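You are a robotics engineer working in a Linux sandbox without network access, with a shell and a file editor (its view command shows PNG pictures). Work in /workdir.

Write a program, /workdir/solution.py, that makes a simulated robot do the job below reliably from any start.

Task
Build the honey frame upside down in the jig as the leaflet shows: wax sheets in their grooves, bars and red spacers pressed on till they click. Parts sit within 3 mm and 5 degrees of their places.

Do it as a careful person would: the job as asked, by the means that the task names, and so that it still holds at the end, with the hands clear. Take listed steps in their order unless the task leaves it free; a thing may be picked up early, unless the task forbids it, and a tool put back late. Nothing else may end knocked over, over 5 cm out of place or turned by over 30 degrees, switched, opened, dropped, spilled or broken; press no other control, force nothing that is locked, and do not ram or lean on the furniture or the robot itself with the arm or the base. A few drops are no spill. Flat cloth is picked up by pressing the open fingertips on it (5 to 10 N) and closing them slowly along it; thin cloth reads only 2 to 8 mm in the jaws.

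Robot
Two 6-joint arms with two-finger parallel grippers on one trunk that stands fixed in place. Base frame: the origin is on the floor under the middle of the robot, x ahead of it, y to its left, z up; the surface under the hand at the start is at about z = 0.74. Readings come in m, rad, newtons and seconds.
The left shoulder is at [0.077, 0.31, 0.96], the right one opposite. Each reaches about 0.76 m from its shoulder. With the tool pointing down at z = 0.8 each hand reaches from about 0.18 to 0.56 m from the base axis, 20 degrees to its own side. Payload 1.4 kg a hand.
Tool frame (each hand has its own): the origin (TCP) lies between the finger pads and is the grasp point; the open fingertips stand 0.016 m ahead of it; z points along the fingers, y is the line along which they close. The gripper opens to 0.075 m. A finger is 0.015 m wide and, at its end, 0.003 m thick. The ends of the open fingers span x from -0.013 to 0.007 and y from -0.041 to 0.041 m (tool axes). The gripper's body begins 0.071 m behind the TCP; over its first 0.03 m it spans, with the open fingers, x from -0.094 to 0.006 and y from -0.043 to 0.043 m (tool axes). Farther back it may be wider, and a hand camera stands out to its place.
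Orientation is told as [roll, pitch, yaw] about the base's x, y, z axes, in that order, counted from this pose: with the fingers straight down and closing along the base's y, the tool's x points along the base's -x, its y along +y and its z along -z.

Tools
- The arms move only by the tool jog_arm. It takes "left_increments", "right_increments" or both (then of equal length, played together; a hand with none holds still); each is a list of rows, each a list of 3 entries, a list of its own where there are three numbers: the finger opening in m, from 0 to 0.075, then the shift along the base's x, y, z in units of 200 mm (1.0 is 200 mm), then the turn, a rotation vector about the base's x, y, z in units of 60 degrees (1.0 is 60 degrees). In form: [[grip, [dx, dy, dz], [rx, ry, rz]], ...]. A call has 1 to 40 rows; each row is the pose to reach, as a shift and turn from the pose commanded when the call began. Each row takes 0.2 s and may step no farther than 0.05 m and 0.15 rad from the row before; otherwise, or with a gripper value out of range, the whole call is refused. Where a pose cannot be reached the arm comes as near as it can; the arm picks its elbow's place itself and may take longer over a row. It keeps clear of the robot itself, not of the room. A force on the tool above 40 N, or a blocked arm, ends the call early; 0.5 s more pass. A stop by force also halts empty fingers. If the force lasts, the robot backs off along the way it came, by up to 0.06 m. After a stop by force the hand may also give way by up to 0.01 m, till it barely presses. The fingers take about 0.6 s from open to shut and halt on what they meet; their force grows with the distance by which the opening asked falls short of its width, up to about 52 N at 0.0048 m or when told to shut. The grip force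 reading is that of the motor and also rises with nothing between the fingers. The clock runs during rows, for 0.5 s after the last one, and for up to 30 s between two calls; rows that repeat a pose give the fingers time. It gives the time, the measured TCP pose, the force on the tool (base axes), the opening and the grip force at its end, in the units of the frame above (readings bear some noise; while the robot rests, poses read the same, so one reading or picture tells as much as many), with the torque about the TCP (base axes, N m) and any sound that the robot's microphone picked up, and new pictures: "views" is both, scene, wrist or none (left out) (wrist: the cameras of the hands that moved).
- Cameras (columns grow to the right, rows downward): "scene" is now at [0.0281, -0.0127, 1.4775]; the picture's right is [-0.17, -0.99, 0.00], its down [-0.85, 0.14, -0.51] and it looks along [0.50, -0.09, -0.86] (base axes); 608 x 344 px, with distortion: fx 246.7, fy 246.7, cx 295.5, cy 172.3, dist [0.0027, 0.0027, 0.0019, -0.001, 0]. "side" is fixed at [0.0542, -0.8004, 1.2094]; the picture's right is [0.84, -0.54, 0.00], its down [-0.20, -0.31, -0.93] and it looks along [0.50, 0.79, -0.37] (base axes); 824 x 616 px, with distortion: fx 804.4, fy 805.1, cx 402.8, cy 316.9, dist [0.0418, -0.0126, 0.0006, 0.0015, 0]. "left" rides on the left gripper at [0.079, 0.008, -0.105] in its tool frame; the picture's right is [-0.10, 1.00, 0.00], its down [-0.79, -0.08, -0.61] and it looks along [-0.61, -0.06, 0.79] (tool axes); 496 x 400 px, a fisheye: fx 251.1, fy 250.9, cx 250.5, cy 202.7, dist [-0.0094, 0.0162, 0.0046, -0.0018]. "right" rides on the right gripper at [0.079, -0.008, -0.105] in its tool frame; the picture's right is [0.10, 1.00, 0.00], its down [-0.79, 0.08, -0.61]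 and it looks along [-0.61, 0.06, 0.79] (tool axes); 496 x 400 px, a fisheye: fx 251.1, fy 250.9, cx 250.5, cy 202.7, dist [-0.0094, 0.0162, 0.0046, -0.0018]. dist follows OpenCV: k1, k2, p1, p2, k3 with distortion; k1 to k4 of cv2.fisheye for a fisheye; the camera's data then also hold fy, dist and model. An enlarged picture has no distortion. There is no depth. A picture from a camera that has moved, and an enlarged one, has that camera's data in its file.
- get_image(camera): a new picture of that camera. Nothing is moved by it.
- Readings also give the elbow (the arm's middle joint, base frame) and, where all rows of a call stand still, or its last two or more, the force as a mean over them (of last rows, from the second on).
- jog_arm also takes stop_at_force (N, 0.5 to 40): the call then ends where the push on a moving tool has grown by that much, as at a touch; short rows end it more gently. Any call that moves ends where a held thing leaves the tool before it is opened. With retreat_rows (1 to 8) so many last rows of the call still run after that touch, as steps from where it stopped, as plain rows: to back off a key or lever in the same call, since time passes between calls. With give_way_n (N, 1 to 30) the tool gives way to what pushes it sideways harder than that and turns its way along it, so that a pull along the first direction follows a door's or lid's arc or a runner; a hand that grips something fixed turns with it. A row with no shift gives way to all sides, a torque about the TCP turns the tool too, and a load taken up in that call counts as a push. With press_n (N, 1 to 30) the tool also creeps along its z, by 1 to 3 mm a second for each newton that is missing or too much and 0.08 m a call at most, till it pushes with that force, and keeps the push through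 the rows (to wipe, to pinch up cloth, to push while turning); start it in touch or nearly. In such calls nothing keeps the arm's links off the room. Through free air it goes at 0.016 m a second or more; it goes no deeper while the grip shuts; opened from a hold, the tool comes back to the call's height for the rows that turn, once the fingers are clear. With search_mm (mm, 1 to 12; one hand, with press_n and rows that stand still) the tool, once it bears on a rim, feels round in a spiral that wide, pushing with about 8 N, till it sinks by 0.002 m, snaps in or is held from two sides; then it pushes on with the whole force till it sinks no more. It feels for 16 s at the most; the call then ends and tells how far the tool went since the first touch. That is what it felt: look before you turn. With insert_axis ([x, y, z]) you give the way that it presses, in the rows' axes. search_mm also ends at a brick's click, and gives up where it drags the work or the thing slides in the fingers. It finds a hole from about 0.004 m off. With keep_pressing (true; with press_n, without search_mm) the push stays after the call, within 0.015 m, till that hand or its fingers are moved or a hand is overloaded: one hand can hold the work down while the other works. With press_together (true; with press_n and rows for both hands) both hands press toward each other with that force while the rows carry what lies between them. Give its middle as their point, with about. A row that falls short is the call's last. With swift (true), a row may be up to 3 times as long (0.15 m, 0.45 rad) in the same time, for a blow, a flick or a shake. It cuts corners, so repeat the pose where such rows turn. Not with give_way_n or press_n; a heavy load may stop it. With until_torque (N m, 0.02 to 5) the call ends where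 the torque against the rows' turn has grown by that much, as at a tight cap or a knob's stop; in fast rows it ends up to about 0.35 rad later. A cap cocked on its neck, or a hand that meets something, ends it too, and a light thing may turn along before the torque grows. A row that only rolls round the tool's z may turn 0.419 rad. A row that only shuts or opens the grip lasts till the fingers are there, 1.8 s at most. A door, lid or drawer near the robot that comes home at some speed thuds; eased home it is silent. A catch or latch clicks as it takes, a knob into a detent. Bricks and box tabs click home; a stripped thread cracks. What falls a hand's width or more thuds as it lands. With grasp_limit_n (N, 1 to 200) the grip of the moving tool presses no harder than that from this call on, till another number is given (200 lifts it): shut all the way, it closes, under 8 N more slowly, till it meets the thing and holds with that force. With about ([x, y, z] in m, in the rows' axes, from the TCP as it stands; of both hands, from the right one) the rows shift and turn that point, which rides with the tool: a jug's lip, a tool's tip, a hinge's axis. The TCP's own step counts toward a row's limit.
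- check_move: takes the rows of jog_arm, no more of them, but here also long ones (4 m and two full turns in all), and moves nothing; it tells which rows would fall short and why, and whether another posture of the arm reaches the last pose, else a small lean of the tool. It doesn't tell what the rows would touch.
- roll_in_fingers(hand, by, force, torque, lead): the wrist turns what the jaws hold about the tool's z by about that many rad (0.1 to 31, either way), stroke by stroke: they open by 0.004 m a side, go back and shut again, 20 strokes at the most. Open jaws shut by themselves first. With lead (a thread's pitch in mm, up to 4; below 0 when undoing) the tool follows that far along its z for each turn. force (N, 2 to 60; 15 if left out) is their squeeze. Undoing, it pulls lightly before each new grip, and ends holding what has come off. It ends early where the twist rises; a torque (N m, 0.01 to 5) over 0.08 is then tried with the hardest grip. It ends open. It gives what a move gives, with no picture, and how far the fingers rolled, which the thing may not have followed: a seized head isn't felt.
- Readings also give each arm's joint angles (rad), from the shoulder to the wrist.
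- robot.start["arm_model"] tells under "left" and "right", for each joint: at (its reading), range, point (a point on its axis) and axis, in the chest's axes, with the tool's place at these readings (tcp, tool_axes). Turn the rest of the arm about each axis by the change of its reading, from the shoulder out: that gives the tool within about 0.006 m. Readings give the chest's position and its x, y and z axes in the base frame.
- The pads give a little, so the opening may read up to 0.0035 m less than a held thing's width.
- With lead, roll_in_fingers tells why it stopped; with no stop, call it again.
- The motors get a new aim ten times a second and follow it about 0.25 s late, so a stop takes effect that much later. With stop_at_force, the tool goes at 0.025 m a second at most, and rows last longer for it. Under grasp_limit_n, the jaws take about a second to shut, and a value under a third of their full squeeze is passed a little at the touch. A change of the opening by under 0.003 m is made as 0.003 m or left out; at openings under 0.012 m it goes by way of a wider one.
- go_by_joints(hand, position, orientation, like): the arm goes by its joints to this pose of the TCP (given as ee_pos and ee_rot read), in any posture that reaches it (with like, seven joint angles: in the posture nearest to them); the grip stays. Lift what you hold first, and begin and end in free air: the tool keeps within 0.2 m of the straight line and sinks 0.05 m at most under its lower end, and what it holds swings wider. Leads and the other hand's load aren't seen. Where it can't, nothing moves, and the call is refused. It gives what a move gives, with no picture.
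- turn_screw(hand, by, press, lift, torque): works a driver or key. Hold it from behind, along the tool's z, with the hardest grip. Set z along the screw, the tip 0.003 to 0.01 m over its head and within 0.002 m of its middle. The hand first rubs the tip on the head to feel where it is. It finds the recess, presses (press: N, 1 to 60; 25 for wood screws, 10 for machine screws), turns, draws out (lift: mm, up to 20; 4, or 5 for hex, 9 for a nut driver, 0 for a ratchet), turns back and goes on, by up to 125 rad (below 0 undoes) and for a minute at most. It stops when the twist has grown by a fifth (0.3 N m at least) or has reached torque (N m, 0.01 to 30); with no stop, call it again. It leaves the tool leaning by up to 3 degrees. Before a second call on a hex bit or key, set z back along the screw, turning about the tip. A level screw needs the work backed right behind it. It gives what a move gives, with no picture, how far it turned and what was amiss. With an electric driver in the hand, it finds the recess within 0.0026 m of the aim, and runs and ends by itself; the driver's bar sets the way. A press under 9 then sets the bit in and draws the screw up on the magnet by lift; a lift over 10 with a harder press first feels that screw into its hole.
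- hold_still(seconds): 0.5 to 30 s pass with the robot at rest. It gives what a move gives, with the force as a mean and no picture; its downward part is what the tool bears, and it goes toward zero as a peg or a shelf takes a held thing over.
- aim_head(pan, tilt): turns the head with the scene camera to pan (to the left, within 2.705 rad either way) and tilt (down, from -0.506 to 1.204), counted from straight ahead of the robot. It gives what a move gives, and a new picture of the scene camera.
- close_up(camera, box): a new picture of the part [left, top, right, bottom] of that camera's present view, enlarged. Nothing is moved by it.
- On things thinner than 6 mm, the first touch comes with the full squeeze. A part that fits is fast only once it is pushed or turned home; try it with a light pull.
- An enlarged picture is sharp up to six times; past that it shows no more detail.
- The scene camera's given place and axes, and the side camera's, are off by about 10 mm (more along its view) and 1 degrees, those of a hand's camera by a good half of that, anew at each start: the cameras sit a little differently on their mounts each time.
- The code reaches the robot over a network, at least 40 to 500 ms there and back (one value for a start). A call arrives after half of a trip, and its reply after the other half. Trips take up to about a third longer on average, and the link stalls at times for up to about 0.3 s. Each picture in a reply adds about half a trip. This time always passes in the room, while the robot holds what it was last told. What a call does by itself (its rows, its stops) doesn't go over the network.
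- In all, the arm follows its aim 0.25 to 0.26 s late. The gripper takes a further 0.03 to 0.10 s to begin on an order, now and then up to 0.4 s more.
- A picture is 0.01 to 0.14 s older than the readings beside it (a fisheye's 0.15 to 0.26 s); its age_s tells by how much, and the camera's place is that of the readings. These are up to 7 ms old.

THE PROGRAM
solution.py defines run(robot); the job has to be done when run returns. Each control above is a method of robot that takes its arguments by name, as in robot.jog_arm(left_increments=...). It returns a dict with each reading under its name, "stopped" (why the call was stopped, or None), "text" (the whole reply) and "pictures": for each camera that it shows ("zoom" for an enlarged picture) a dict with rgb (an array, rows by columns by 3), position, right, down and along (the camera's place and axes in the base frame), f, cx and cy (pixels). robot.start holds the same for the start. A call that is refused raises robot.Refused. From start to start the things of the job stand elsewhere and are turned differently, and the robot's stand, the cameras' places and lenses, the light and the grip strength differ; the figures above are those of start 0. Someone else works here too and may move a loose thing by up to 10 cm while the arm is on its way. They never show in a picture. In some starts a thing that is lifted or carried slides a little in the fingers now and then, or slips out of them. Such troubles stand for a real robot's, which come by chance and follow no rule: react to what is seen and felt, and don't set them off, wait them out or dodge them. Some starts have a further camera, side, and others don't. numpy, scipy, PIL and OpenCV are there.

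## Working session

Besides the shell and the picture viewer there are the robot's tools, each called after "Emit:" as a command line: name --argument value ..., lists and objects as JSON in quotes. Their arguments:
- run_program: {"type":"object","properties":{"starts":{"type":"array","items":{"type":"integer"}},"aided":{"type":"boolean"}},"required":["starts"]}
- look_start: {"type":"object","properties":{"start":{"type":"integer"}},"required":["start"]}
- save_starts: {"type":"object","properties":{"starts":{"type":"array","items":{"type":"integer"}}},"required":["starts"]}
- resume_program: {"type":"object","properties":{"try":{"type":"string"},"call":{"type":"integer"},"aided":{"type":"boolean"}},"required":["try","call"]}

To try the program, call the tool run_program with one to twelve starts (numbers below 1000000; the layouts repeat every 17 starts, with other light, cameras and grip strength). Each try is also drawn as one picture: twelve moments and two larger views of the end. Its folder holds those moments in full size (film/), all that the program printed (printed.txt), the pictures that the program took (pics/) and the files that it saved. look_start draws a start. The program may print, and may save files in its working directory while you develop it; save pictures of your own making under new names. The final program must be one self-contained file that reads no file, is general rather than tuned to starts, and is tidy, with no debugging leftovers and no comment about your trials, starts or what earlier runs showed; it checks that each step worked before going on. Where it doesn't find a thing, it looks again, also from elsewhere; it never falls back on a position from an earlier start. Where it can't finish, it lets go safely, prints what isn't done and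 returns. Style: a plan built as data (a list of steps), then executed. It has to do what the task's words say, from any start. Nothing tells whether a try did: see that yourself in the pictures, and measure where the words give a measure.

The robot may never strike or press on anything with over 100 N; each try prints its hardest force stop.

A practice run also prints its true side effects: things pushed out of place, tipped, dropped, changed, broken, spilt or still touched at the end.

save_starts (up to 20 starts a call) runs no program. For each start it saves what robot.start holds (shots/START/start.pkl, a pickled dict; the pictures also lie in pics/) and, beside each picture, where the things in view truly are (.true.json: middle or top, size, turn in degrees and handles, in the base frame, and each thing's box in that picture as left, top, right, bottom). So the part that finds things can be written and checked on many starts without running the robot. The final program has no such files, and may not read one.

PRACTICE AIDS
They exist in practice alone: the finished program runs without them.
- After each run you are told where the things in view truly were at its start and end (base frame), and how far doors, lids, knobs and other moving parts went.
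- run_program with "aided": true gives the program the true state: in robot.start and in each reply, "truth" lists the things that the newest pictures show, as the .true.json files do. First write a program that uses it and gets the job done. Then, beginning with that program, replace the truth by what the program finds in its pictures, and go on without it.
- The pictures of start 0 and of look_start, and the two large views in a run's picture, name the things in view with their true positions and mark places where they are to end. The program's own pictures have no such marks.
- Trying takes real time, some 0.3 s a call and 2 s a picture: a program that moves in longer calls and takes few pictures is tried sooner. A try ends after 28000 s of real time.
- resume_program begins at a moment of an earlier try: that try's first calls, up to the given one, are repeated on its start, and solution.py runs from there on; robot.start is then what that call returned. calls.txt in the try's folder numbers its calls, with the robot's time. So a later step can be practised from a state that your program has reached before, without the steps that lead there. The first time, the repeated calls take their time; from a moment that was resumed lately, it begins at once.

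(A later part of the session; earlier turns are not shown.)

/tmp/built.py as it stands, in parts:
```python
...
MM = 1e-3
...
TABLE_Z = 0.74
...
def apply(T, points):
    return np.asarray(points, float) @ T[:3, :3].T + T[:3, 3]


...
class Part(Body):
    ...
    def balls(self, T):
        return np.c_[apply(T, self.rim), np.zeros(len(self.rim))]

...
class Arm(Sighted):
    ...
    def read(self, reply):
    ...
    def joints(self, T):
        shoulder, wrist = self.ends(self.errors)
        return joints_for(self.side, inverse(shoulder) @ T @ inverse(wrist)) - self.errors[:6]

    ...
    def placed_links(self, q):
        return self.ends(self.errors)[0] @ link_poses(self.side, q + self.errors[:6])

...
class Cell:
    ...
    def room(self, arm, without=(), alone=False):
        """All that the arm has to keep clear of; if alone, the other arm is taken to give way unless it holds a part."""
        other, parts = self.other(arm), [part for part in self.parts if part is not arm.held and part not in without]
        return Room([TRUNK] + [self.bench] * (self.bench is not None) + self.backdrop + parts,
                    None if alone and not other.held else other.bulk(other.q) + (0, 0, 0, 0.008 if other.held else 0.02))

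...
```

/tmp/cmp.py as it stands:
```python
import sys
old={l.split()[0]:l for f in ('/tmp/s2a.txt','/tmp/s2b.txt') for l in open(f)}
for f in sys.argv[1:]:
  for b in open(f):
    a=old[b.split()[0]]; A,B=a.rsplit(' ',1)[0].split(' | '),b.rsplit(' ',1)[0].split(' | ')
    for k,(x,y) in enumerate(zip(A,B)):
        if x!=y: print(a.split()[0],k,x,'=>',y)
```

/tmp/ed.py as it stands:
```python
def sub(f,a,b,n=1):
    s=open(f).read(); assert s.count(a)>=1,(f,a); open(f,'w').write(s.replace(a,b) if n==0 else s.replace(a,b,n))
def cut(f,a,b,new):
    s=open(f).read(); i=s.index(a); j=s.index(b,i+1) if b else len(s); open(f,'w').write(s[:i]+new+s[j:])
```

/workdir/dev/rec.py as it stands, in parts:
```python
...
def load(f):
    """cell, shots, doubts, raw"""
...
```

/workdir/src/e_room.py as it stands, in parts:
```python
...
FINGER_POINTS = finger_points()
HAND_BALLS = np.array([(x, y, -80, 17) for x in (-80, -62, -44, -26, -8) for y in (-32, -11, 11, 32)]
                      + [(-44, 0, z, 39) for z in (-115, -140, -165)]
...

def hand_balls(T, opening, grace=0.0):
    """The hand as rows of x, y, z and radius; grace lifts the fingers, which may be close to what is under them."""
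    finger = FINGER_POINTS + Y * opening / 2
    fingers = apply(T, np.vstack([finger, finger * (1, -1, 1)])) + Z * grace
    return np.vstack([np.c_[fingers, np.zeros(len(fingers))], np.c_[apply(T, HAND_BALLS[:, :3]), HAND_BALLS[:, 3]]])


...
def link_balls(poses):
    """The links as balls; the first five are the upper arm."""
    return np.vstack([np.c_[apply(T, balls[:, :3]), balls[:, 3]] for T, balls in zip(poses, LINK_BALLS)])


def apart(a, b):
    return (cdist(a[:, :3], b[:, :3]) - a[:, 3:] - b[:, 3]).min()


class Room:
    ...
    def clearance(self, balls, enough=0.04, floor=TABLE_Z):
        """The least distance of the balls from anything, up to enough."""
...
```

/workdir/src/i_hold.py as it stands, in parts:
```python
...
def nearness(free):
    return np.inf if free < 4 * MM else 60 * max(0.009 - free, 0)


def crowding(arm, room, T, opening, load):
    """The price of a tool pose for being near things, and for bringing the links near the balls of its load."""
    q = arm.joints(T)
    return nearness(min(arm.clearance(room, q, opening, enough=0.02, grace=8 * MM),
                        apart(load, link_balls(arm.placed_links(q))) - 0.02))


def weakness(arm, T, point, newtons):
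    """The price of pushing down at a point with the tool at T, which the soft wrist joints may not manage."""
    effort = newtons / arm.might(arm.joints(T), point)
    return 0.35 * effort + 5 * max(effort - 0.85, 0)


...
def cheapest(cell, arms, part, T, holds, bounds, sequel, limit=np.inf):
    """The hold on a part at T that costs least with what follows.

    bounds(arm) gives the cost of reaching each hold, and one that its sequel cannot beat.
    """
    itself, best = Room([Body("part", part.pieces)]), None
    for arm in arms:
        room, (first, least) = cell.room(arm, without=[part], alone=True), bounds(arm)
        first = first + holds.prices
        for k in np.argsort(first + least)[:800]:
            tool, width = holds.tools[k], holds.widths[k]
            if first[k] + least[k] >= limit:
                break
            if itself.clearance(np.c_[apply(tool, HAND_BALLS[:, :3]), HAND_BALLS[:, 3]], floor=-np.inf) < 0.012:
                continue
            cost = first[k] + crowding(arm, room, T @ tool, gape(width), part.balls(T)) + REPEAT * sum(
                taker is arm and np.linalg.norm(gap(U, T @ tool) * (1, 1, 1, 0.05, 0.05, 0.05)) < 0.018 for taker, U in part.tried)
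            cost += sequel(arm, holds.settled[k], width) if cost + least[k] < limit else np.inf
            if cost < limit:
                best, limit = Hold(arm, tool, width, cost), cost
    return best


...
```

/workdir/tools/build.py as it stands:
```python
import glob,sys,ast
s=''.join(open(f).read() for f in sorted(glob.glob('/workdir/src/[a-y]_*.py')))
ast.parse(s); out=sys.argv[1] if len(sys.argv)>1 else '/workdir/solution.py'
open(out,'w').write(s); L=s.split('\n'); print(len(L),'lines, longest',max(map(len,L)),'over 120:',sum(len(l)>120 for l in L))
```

```bash
cd /workdir/src && cat > /tmp/e2.py <<'EOF'
exec(open('/tmp/ed.py').read())
cut('e_room.py','HAND_BALLS = ','def hand_balls','''CAMERA_BALLS = np.array([(x, y, z, 11) for x, z in ((89.4, -107.2), (97.8, -118.4), (86.6, -126.8), (78.2, -115.6))
                         for y in (-16, 0, 16)]) * MM
HAND_BALLS = np.vstack([CAMERA_BALLS, MM * np.array(
    [(x, y, -80, 17) for x in (-80, -62, -44, -26, -8) for y in (-32, -11, 11, 32)]
    + [(-44, 0, z, 39) for z in (-115, -140, -165)] + [(x, 0, -120, 10) for x in (0, 12, 24, 36, 48, 60)])])


def placed(T, balls):
    """Balls are rows of x, y, z and radius."""
    return np.c_[apply(T, balls[:, :3]), balls[:, 3]]


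''')
sub('e_room.py','''"""The hand as rows of x, y, z and radius; grace lifts the fingers, which may be close to what is under them."""''','''"""The hand as balls; grace lifts the fingers, which may be close to what is under them."""''')
sub('e_room.py','np.c_[apply(T, HAND_BALLS[:, :3]), HAND_BALLS[:, 3]]','placed(T, HAND_BALLS)')
sub('e_room.py','np.c_[apply(T, balls[:, :3]), balls[:, 3]] for T, balls','placed(T, balls) for T, balls')
sub('i_hold.py','np.c_[apply(tool, HAND_BALLS[:, :3]), HAND_BALLS[:, 3]]','placed(tool, HAND_BALLS)')
cut('i_hold.py','def crowding(','def weakness','''def crowding(arm, room, T, opening, load):
    """The price of a tool pose for being near things, above all with the camera, and for a load near the links."""
    q = arm.joints(T)
    free = min(arm.clearance(room, q, opening, enough=0.02, grace=8 * MM),
               apart(load, link_balls(arm.placed_links(q))) - 0.02)
    return nearness(free) + 30 * (0.02 - room.clearance(placed(T, CAMERA_BALLS), 0.02))


''')
EOF
python3 /tmp/e2.py && cd .. && python3 tools/build.py /tmp/built.py && (timeout 550 python3 dev/study2.py "range(9)" 0 1 2 3 4 5 6 7 8 > /tmp/s3a.txt 2>&1 &  timeout 550 python3 dev/study2.py "range(9)" 9 10 11 12 13 14 15 16 > /tmp/s3b.txt 2>&1; wait); python3 /tmp/cmp.py /tmp/s3a.txt /tmp/s3b.txt; awk 'length>120{print FILENAME": "FNR": "length}' src/*.py | wc -l
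```

```text
2188 lines, longest 139 over 120: 49
0 5 r0.1@[0,88]w2t50s0.48 => r0.1@[-15,88]w2t50s0.48
0 7 l0.4@[0,12]w37t50s0.54 => l0.8@[0,12]w37t50s0.54
0 8 l0.2@[0,10]w20t25>(-90,-60,30)r0.3@[0,12]w37t35s0.48 => l0.2@[0,10]w20t25>(-90,-60,30)r0.6@[0,12]w37t35s0.48
1 4 r0.1@[-15,100]w2t60s0.48 => r0.2@[-15,100]w2t60s0.48
1 6 r0.8@[-110,11]w10t45k6s0.48 => r0.8@[-110,11]w10t40k6s0.47
1 7 l0.8@[0,12]w37t50s0.55 => l1.1@[0,12]w37t50s0.55
1 8 l0.0@[0,10]w20t25>(-90,0,30)r0.3@[0,12]w37t35s0.42 => l0.0@[0,10]w20t25>(-90,0,30)r0.6@[0,12]w37t35s0.42
2 5 r0.1@[0,88]w2t50s0.47 => r0.1@[-15,88]w2t55s0.50
2 7 l0.3@[0,12]w37t35s0.49 => l0.5@[0,12]w37t40s0.47
2 8 l0.0@[0,9]w37t10>(-90,-60,30)r0.3@[0,12]w37t35s0.50 => l0.0@[0,9]w37t10>(-90,-60,30)r0.6@[0,12]w37t35s0.50
3 5 r0.1@[0,88]w2t50s0.48 => r0.1@[-15,88]w2t50s0.48
3 7 l0.4@[0,12]w37t50s0.54 => l0.8@[0,12]w37t50s0.54
3 8 l0.9@[0,11]w20t50>(-90,-120,0)r0.3@[0,12]w37t35s0.48 => l1.7@[0,11]w20t50>(-90,-120,0)r0.6@[0,12]w37t35s0.48
4 5 r0.1@[0,88]w2t50s0.48 => r0.1@[-15,88]w2t50s0.48
4 7 l0.9@[0,12]w37t30s0.02 => l1.2@[0,12]w37t35s0.03
4 8 r0.9@[0,12]w37t30s0.46 => r1.3@[0,12]w37t30s0.46
5 4 r0.4@[-60,88]w2t35>(-104,-161,44,air30)l0.2@[-30,100]w2t80s0.47 => r0.2@[-60,88]w2t30>(-104,-161,44,air30)l0.2@[-15,88]w2t80s0.48
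5 7 l0.5@[0,12]w37t50s0.23 => l0.7@[0,12]w37t40s0.41
5 8 l0.0@[0,12]w37t15>(-90,-120,30)r0.7@[0,12]w37t30s0.33 => l0.0@[0,12]w37t15>(-90,-120,30)r1.0@[0,12]w37t35s0.35
6 5 r0.1@[0,88]w2t50s0.48 => r0.1@[-15,88]w2t50s0.48
6 7 l0.4@[0,12]w37t50s0.54 => l0.8@[0,12]w37t50s0.54
6 8 l0.0@[0,10]w37t20>(-90,-60,30)r0.3@[0,12]w37t35s0.48 => l0.0@[0,10]w37t20>(-90,-60,30)r0.6@[0,12]w37t35s0.48
7 5 r0.1@[0,88]w2t50s0.47 => r0.1@[-15,88]w2t55s0.50
7 7 l0.4@[0,12]w37t50s0.41 => l0.7@[0,12]w37t50s0.41
7 8 l0.0@[0,12]w37t15>(-90,60,60)r0.3@[0,12]w37t35s0.50 => l0.0@[0,10]w20t25>(-90,0,60)r0.6@[0,12]w37t35s0.50
8 5 r0.1@[0,88]w2t50s0.47 => r0.1@[-15,88]w2t55s0.50
8 7 l0.3@[0,12]w37t35s0.49 => l0.5@[0,12]w37t40s0.47
8 8 l0.4@[0,11]w37t45>(-90,-240,0)r0.4@[0,12]w37t30s0.47 => l0.7@[0,12]w37t45>(-90,-240,0)r0.7@[0,12]w37t35s0.50
9 5 r0.1@[0,88]w2t50s0.48 => r0.1@[-15,88]w2t50s0.48
9 7 l0.7@[0,12]w37t30s0.44 => l1.0@[0,12]w37t30s0.44
9 8 l0.6@[0,12]w37t40>(-90,-180,0)r0.4@[0,12]w37t30s0.49 => l1.1@[0,12]w37t40>(-90,-180,0)r0.7@[0,12]w37t35s0.48
10 4 r0.1@[-15,100]w2t60s0.48 => r0.2@[-15,100]w2t60s0.48
10 7 l1.2@[0,12]w37t25s0.07 => l1.6@[0,12]w37t25s0.07
10 8 l0.2@[0,10]w37t35>(-90,-120,0)r0.3@[0,12]w37t35s0.42 => l0.5@[0,10]w37t35>(-90,-120,0)r0.6@[0,12]w37t35s0.42
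11 2 r1.1@[0,126]w22t80s0.13 => l1.3@[0,60]w9t55s0.25
11 7 l1.3@[0,12]w37t50s0.53 => l1.5@[0,12]w37t40s0.19
11 8 l0.0@[0,10]w20t35>(-90,60,0)r0.4@[0,12]w37t30s0.43 => l0.0@[0,10]w20t35>(-90,60,0)r0.7@[0,12]w37t30s0.43
12 5 r0.1@[0,88]w2t50s0.48 => r0.1@[-15,88]w2t50s0.48
12 7 l0.4@[0,12]w37t30s0.44 => l0.6@[0,12]w37t40s0.50
12 8 l0.0@[0,12]w37t25>(-90,-120,30)r0.3@[0,12]w37t35s0.48 => l0.0@[0,12]w37t25>(-90,-120,30)r0.6@[0,12]w37t35s0.48
13 5 r0.1@[0,88]w2t50s0.48 => r0.1@[-15,88]w2t50s0.48
13 7 l0.4@[0,12]w37t30s0.44 => l0.6@[0,12]w37t40s0.50
13 8 l0.0@[0,9]w37t15>(-90,-60,60)r0.3@[0,12]w37t35s0.48 => l0.0@[0,9]w37t15>(-90,-60,60)r0.6@[0,12]w37t35s0.48
14 4 r0.1@[-15,100]w2t60s0.48 => r0.2@[-15,100]w2t60s0.48
14 7 l0.8@[0,12]w37t50s0.55 => l1.1@[0,12]w37t50s0.55
14 8 l0.0@[0,9]w37t10>(-90,0,30)r0.3@[0,12]w37t35s0.42 => l0.0@[0,9]w37t10>(-90,0,30)r0.6@[0,12]w37t35s0.42
15 4 r0.4@[-60,88]w2t35>(-104,-161,44,air30)l0.2@[-30,100]w2t80s0.47 => r0.2@[-60,88]w2t30>(-104,-161,44,air30)l0.2@[-15,88]w2t80s0.48
15 7 l0.3@[0,12]w37t35s0.43 => l0.4@[0,12]w37t40s0.41
15 8 l0.2@[0,10]w37t35>(-90,-300,30)r0.7@[0,12]w37t30s0.33 => l0.3@[0,12]w37t35>(-90,-300,30)r1.0@[0,12]w37t35s0.35
16 5 r0.1@[0,88]w2t50s0.48 => r0.1@[-15,88]w2t50s0.48
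16 7 l0.4@[0,12]w37t50s0.54 => l0.8@[0,12]w37t50s0.54
16 8 l0.0@[0,10]w37t25>(-90,-120,30)r0.3@[0,12]w37t35s0.48 => l0.0@[0,10]w37t25>(-90,-120,30)r0.6@[0,12]w37t35s0.48
49
```

```bash
cd /workdir/src && cat > /tmp/e3.py <<'EOF'
exec(open('/tmp/ed.py').read())
cut('i_hold.py','def crowding(','def weakness','''def crowding(arm, room, T, opening, load):
    """The price of a tool pose for being near things, for a low camera, and for bringing the links near the load."""
    q, camera = arm.joints(T), placed(T, CAMERA_BALLS)
    free = min(arm.clearance(room, q, opening, enough=0.02, grace=8 * MM),
               apart(load, link_balls(arm.placed_links(q))) - 0.02)
    return nearness(free) + 30 * max(TABLE_Z + 0.02 - (camera[:, 2] - camera[:, 3]).min(), 0)


''')
EOF
python3 /tmp/e3.py && cd .. && python3 tools/build.py /tmp/built.py && (timeout 550 python3 dev/study2.py "range(9)" 0 1 2 3 4 5 6 7 8 > /tmp/s3a.txt 2>&1 &  timeout 550 python3 dev/study2.py "range(9)" 9 10 11 12 13 14 15 16 > /tmp/s3b.txt 2>&1; wait); python3 /tmp/cmp.py /tmp/s3a.txt /tmp/s3b.txt | cut -c1-170; awk 'length>120{print FILENAME":"FNR": "$0}' src/*.py
```

```text
2188 lines, longest 139 over 120: 49
0 7 l0.4@[0,12]w37t50s0.54 => l0.5@[0,12]w37t25s0.41
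1 6 r0.8@[-110,11]w10t45k6s0.48 => r0.8@[-110,11]w10t40k6s0.47
1 7 l0.8@[0,12]w37t50s0.55 => l0.8@[0,12]w37t30s0.30
3 7 l0.4@[0,12]w37t50s0.54 => l0.8@[0,12]w37t50s0.54
3 8 l0.9@[0,11]w20t50>(-90,-120,0)r0.3@[0,12]w37t35s0.48 => l1.7@[0,11]w20t50>(-90,-120,0)r0.3@[0,12]w37t35s0.48
5 7 l0.5@[0,12]w37t50s0.23 => l0.5@[0,12]w37t35s0.43
6 7 l0.4@[0,12]w37t50s0.54 => l0.8@[0,12]w37t50s0.54
7 7 l0.4@[0,12]w37t50s0.41 => l0.7@[0,12]w37t50s0.41
8 8 l0.4@[0,11]w37t45>(-90,-240,0)r0.4@[0,12]w37t30s0.47 => l0.4@[0,12]w37t45>(-90,-240,0)r0.4@[0,12]w37t30s0.47
11 7 l1.3@[0,12]w37t50s0.53 => l1.4@[0,12]w37t35s0.18
14 7 l0.8@[0,12]w37t50s0.55 => l1.1@[0,12]w37t50s0.55
16 7 l0.4@[0,12]w37t50s0.54 => l0.7@[0,12]w37t30s0.41
src/b_shapes.py:22:                                       for i, corners in enumerate(hull.simplices) for k, j in enumerate(hull.neighbors[i])
src/b_shapes.py:52:     ring = np.insert([(np.cos(a), np.sin(a)) for a in (np.arange(8) + 0.5) * np.pi / 4], axis, 0, axis=1) * radius * 1.05
src/b_shapes.py:116:     lying: tuple = ((0, 0, 0),)    # the turns about x, y and z (degrees) in which it may lie on the table, the usual first
src/b_shapes.py:129: SIDE = Kind("side bar", SIDE_BAR, [((0, 0, z), axis, width) for z in (60, 80, 100, 115, 126) for axis, width in ((X, 22), (Y, 9))],
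src/b_shapes.py:133: BOTTOM = Kind("bottom bar", BOTTOM_BAR, [((0, y, z), X, 9.7) for y in both_ways(20, 40, 60, 85, 110, 135, 154) for z in (4, 7.5)],
src/b_shapes.py:137:            lying=[(tip, 0, yaw) for tip in (0, 90, 180, 270) for yaw in (0, 60, 120)] + [(0, 90, yaw) for yaw in range(0, 360, 60)])
src/b_shapes.py:165:         return turned(pose(R=turn(Z * np.arctan2(-along[0], along[1]))), doubt((mm, 2 * mm, 3), (1, 0.5, 0.3 * mm)) if self.kind is BOTTOM
src/c_vision.py:160:                            np.clip((agree - 0.3) / 0.5, 0, 1) * np.minimum(strength / np.where(vague, 1, 0.4 * size), 1) ** 2)
src/c_vision.py:177:         g = np.stack([((self.view.project(points + e * 1e-5)[0] - uv) * self.across).sum(1) for e in np.eye(3)], 1) * 1e5
src/c_vision.py:190:         axes, sizes, _ = np.linalg.svd(np.hstack([np.diag(d) if np.ndim(d) == 1 else d for d in doubts]), full_matrices=False)
src/f_arm.py:107:         self.strain, self.sag = np.zeros(6), np.zeros(6)    # how far the aim leads the joints, to push and against their weight
src/f_arm.py:217:         position, orientation, like = (list(self.reply[self.name + key]) for key in ("_ee_pos", "_ee_rot", "_joint angles"))
src/f_arm.py:231:             aims += [start + (end - start) * (0.5 - 0.5 * np.cos(np.pi * min(k / count, 1))) + lead for k in range(1, count + 2)]
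src/f_arm.py:267:         before, self.strain = self.strain, jacobian(self.side, path[-1] + self.errors[:6], point)[:3].T @ force / STIFFNESS
src/g_find.py:29:         cells = tuple(np.clip(np.rint((points[:, :2] - GRID[0, 0]) / CELL).astype(int), 0, np.array(GRID.shape[:2]) - 1).T)
src/h_cell.py:5: TRUNK = Body("trunk", [box((-200, 160), (-420, 420), (0, 190), "unknown"), box((-50, 50), (-60, 60), (0, 900), "unknown")],
src/h_cell.py:66:         """All that the arm has to keep clear of; if alone, the other arm is taken to give way unless it holds a part."""
src/h_cell.py:69:                     None if alone and not other.held else other.bulk(other.q) + (0, 0, 0, 0.008 if other.held else 0.02))
src/h_cell.py:99:             nodes.append(shares @ [arm.q, goal, self.rest(arm)] + DICE.normal(size=6) * 0.25 - DICE.random() * vec(0, 0.7, 0.3, 0, 0, 0))
src/h_cell.py:157:         return joints_for(arm.side, pose((0.27, 0.37 * arm.side, 1.01), turn(Z * 0.32 * arm.side) @ turn(Y * -0.25) @ DOWN))
src/h_cell.py:183:                 best = max(best, self.guess(shots, doubts, before, {**best.strays, thing: mm}), key=lambda guess: guess.odds)
src/h_cell.py:186:                 anew = self.guess(shots, doubts, {**before, arm.held: arm.T @ arm.first_grip}, {**best.strays, arm.held: 3})
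src/h_cell.py:214:             freedoms[part] = Freedom([part], pivot, basis, self.doubt_about(part, strays.get(part, 0)) * (part in strays))
src/h_cell.py:219:         odds = evidence(groups) - sum(f.used @ f.used for f in freedoms.values()) / 2 - sum(2 + mm / 2 for mm in strays.values())
src/h_cell.py:220:         found = [part for part in doubts if matched([g for g in groups if g.body is part]) > (0.2 if self.holder(part) else 0.3)]
src/h_cell.py:234:         """Looks at a part, at a long one also at each end, and fits its pose; tells how well it was found, 0 if not at all."""
src/h_cell.py:268:         """Takes a hand to where its camera sees the points well, if afresh to a new place; tells whether it got there."""
src/h_cell.py:293:         uv = self.head.whole.project([(x, y, TABLE_Z) for x, y in ((0.26, -0.5), (0.26, 0.5), (0.85, -0.5), (0.85, 0.5))])[0]
src/h_cell.py:298:         for x, y, yaw in Overhead(view, TABLE_Z + 0.015, self.bodies()).patches("jig", 0.07, 0.464, np.arange(-45, 45, 3) * DEG, 3):
src/h_cell.py:350:         """Views of the table, each with its camera: the head's, then the hands' from all round, beginning near the spot."""
src/i_hold.py:51:                 poses[:, :3, :3] = np.c_[np.cross(close, down), close, down] @ Rotation.from_euler("ZXY", turns).as_matrix()
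src/i_hold.py:146:                 taker is arm and np.linalg.norm(gap(U, T @ tool) * (1, 1, 1, 0.05, 0.05, 0.05)) < 0.018 for taker, U in part.tried)
src/i_hold.py:178:                     lambda arm, tool, width: 2 * weakness(arm, part.T @ tool, apply(part.T @ tool, Z * PAD), part.kind.newtons))
src/i_hold.py:212:     """Berths on the free table in front of the jig, and in the air above it; a part that has tumbled may be turned anyhow."""
src/i_hold.py:215:         lying = [(spots[DICE.integers(len(spots))], turn(Z * DICE.uniform(-np.pi, np.pi)) @ DICE.choice(part.kind.attitudes()))
src/i_hold.py:222:         aloft = itertools.product([vec(0.34, y, z) for y in (-0.07, 0, 0.07) for z in (0.87, 0.93)] * (part.kind in (SIDE, WAX)),
src/j_work.py:23:         self.expect(arm.held, cameras, np.c_[turned(arm.T, doubt((2, 0.8, 2), (1, 2, 1)) * wide), np.r_[0, 0, 0, settling]])
src/j_work.py:28:             self.find(part, self.head, self.table_view(), [part.T @ place(0, y, 0) for y in (0, *both_ways(20, 40, 60, 80, 100))])
src/j_work.py:42:                                  itself.clearance(hand_balls(U, arm.opening), floor=-np.inf) + 5 * MM) for q, U in zip(qs, path)])
src/j_work.py:58:             if not (part.seated or self.holder(part)) and (mm > 1 if part.tumbled() else rating < 0.45 and part.kind not in (SIDE, WAX)):
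src/j_work.py:101:         """Lifts the held part free, upon which it tends to lie flat against the pads; sets it back if it hangs by an edge."""
src/j_work.py:151:         """Sets a side bar's leaning foot on its notch, slides it to the notch's wall and rights it; tells whether it caught."""
src/j_work.py:169:             self.bring(arm, shifted(end, Z * (height - step)), 0.008 + step / 3, tremor=0.7, force=-newtons * Z, linger=4)
src/j_work.py:230:             for newtons, tremor in [(newtons, 0.4) for newtons in (7, *np.arange(13, most - 1.5, 4), most)] + [(most, 1.0)]:
src/j_work.py:234:         arm.slide(shifted(T, -Z * 4 * MM), 0.008, point=point, linger=4, anyhow=True)    # a hand that rose again would undo it
src/j_work.py:241:         for point, poke in [(point, True) for point in part.kind.pokes] + [(point, False) for point in part.kind.presses]:
src/k_plan.py:59:         """Takes the part to its seat, by way of the table or the other hand if need be; gives the cameras that look on."""
src/k_plan.py:119:         """Presses anew while a click is missing: the parts that are in doubt, else the others, beginning near the spot."""
src/k_plan.py:120:         steps = sorted((step for step in self.done if step.kind.presses), key=lambda step: np.linalg.norm(self.done[step].middle() - spot))
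```

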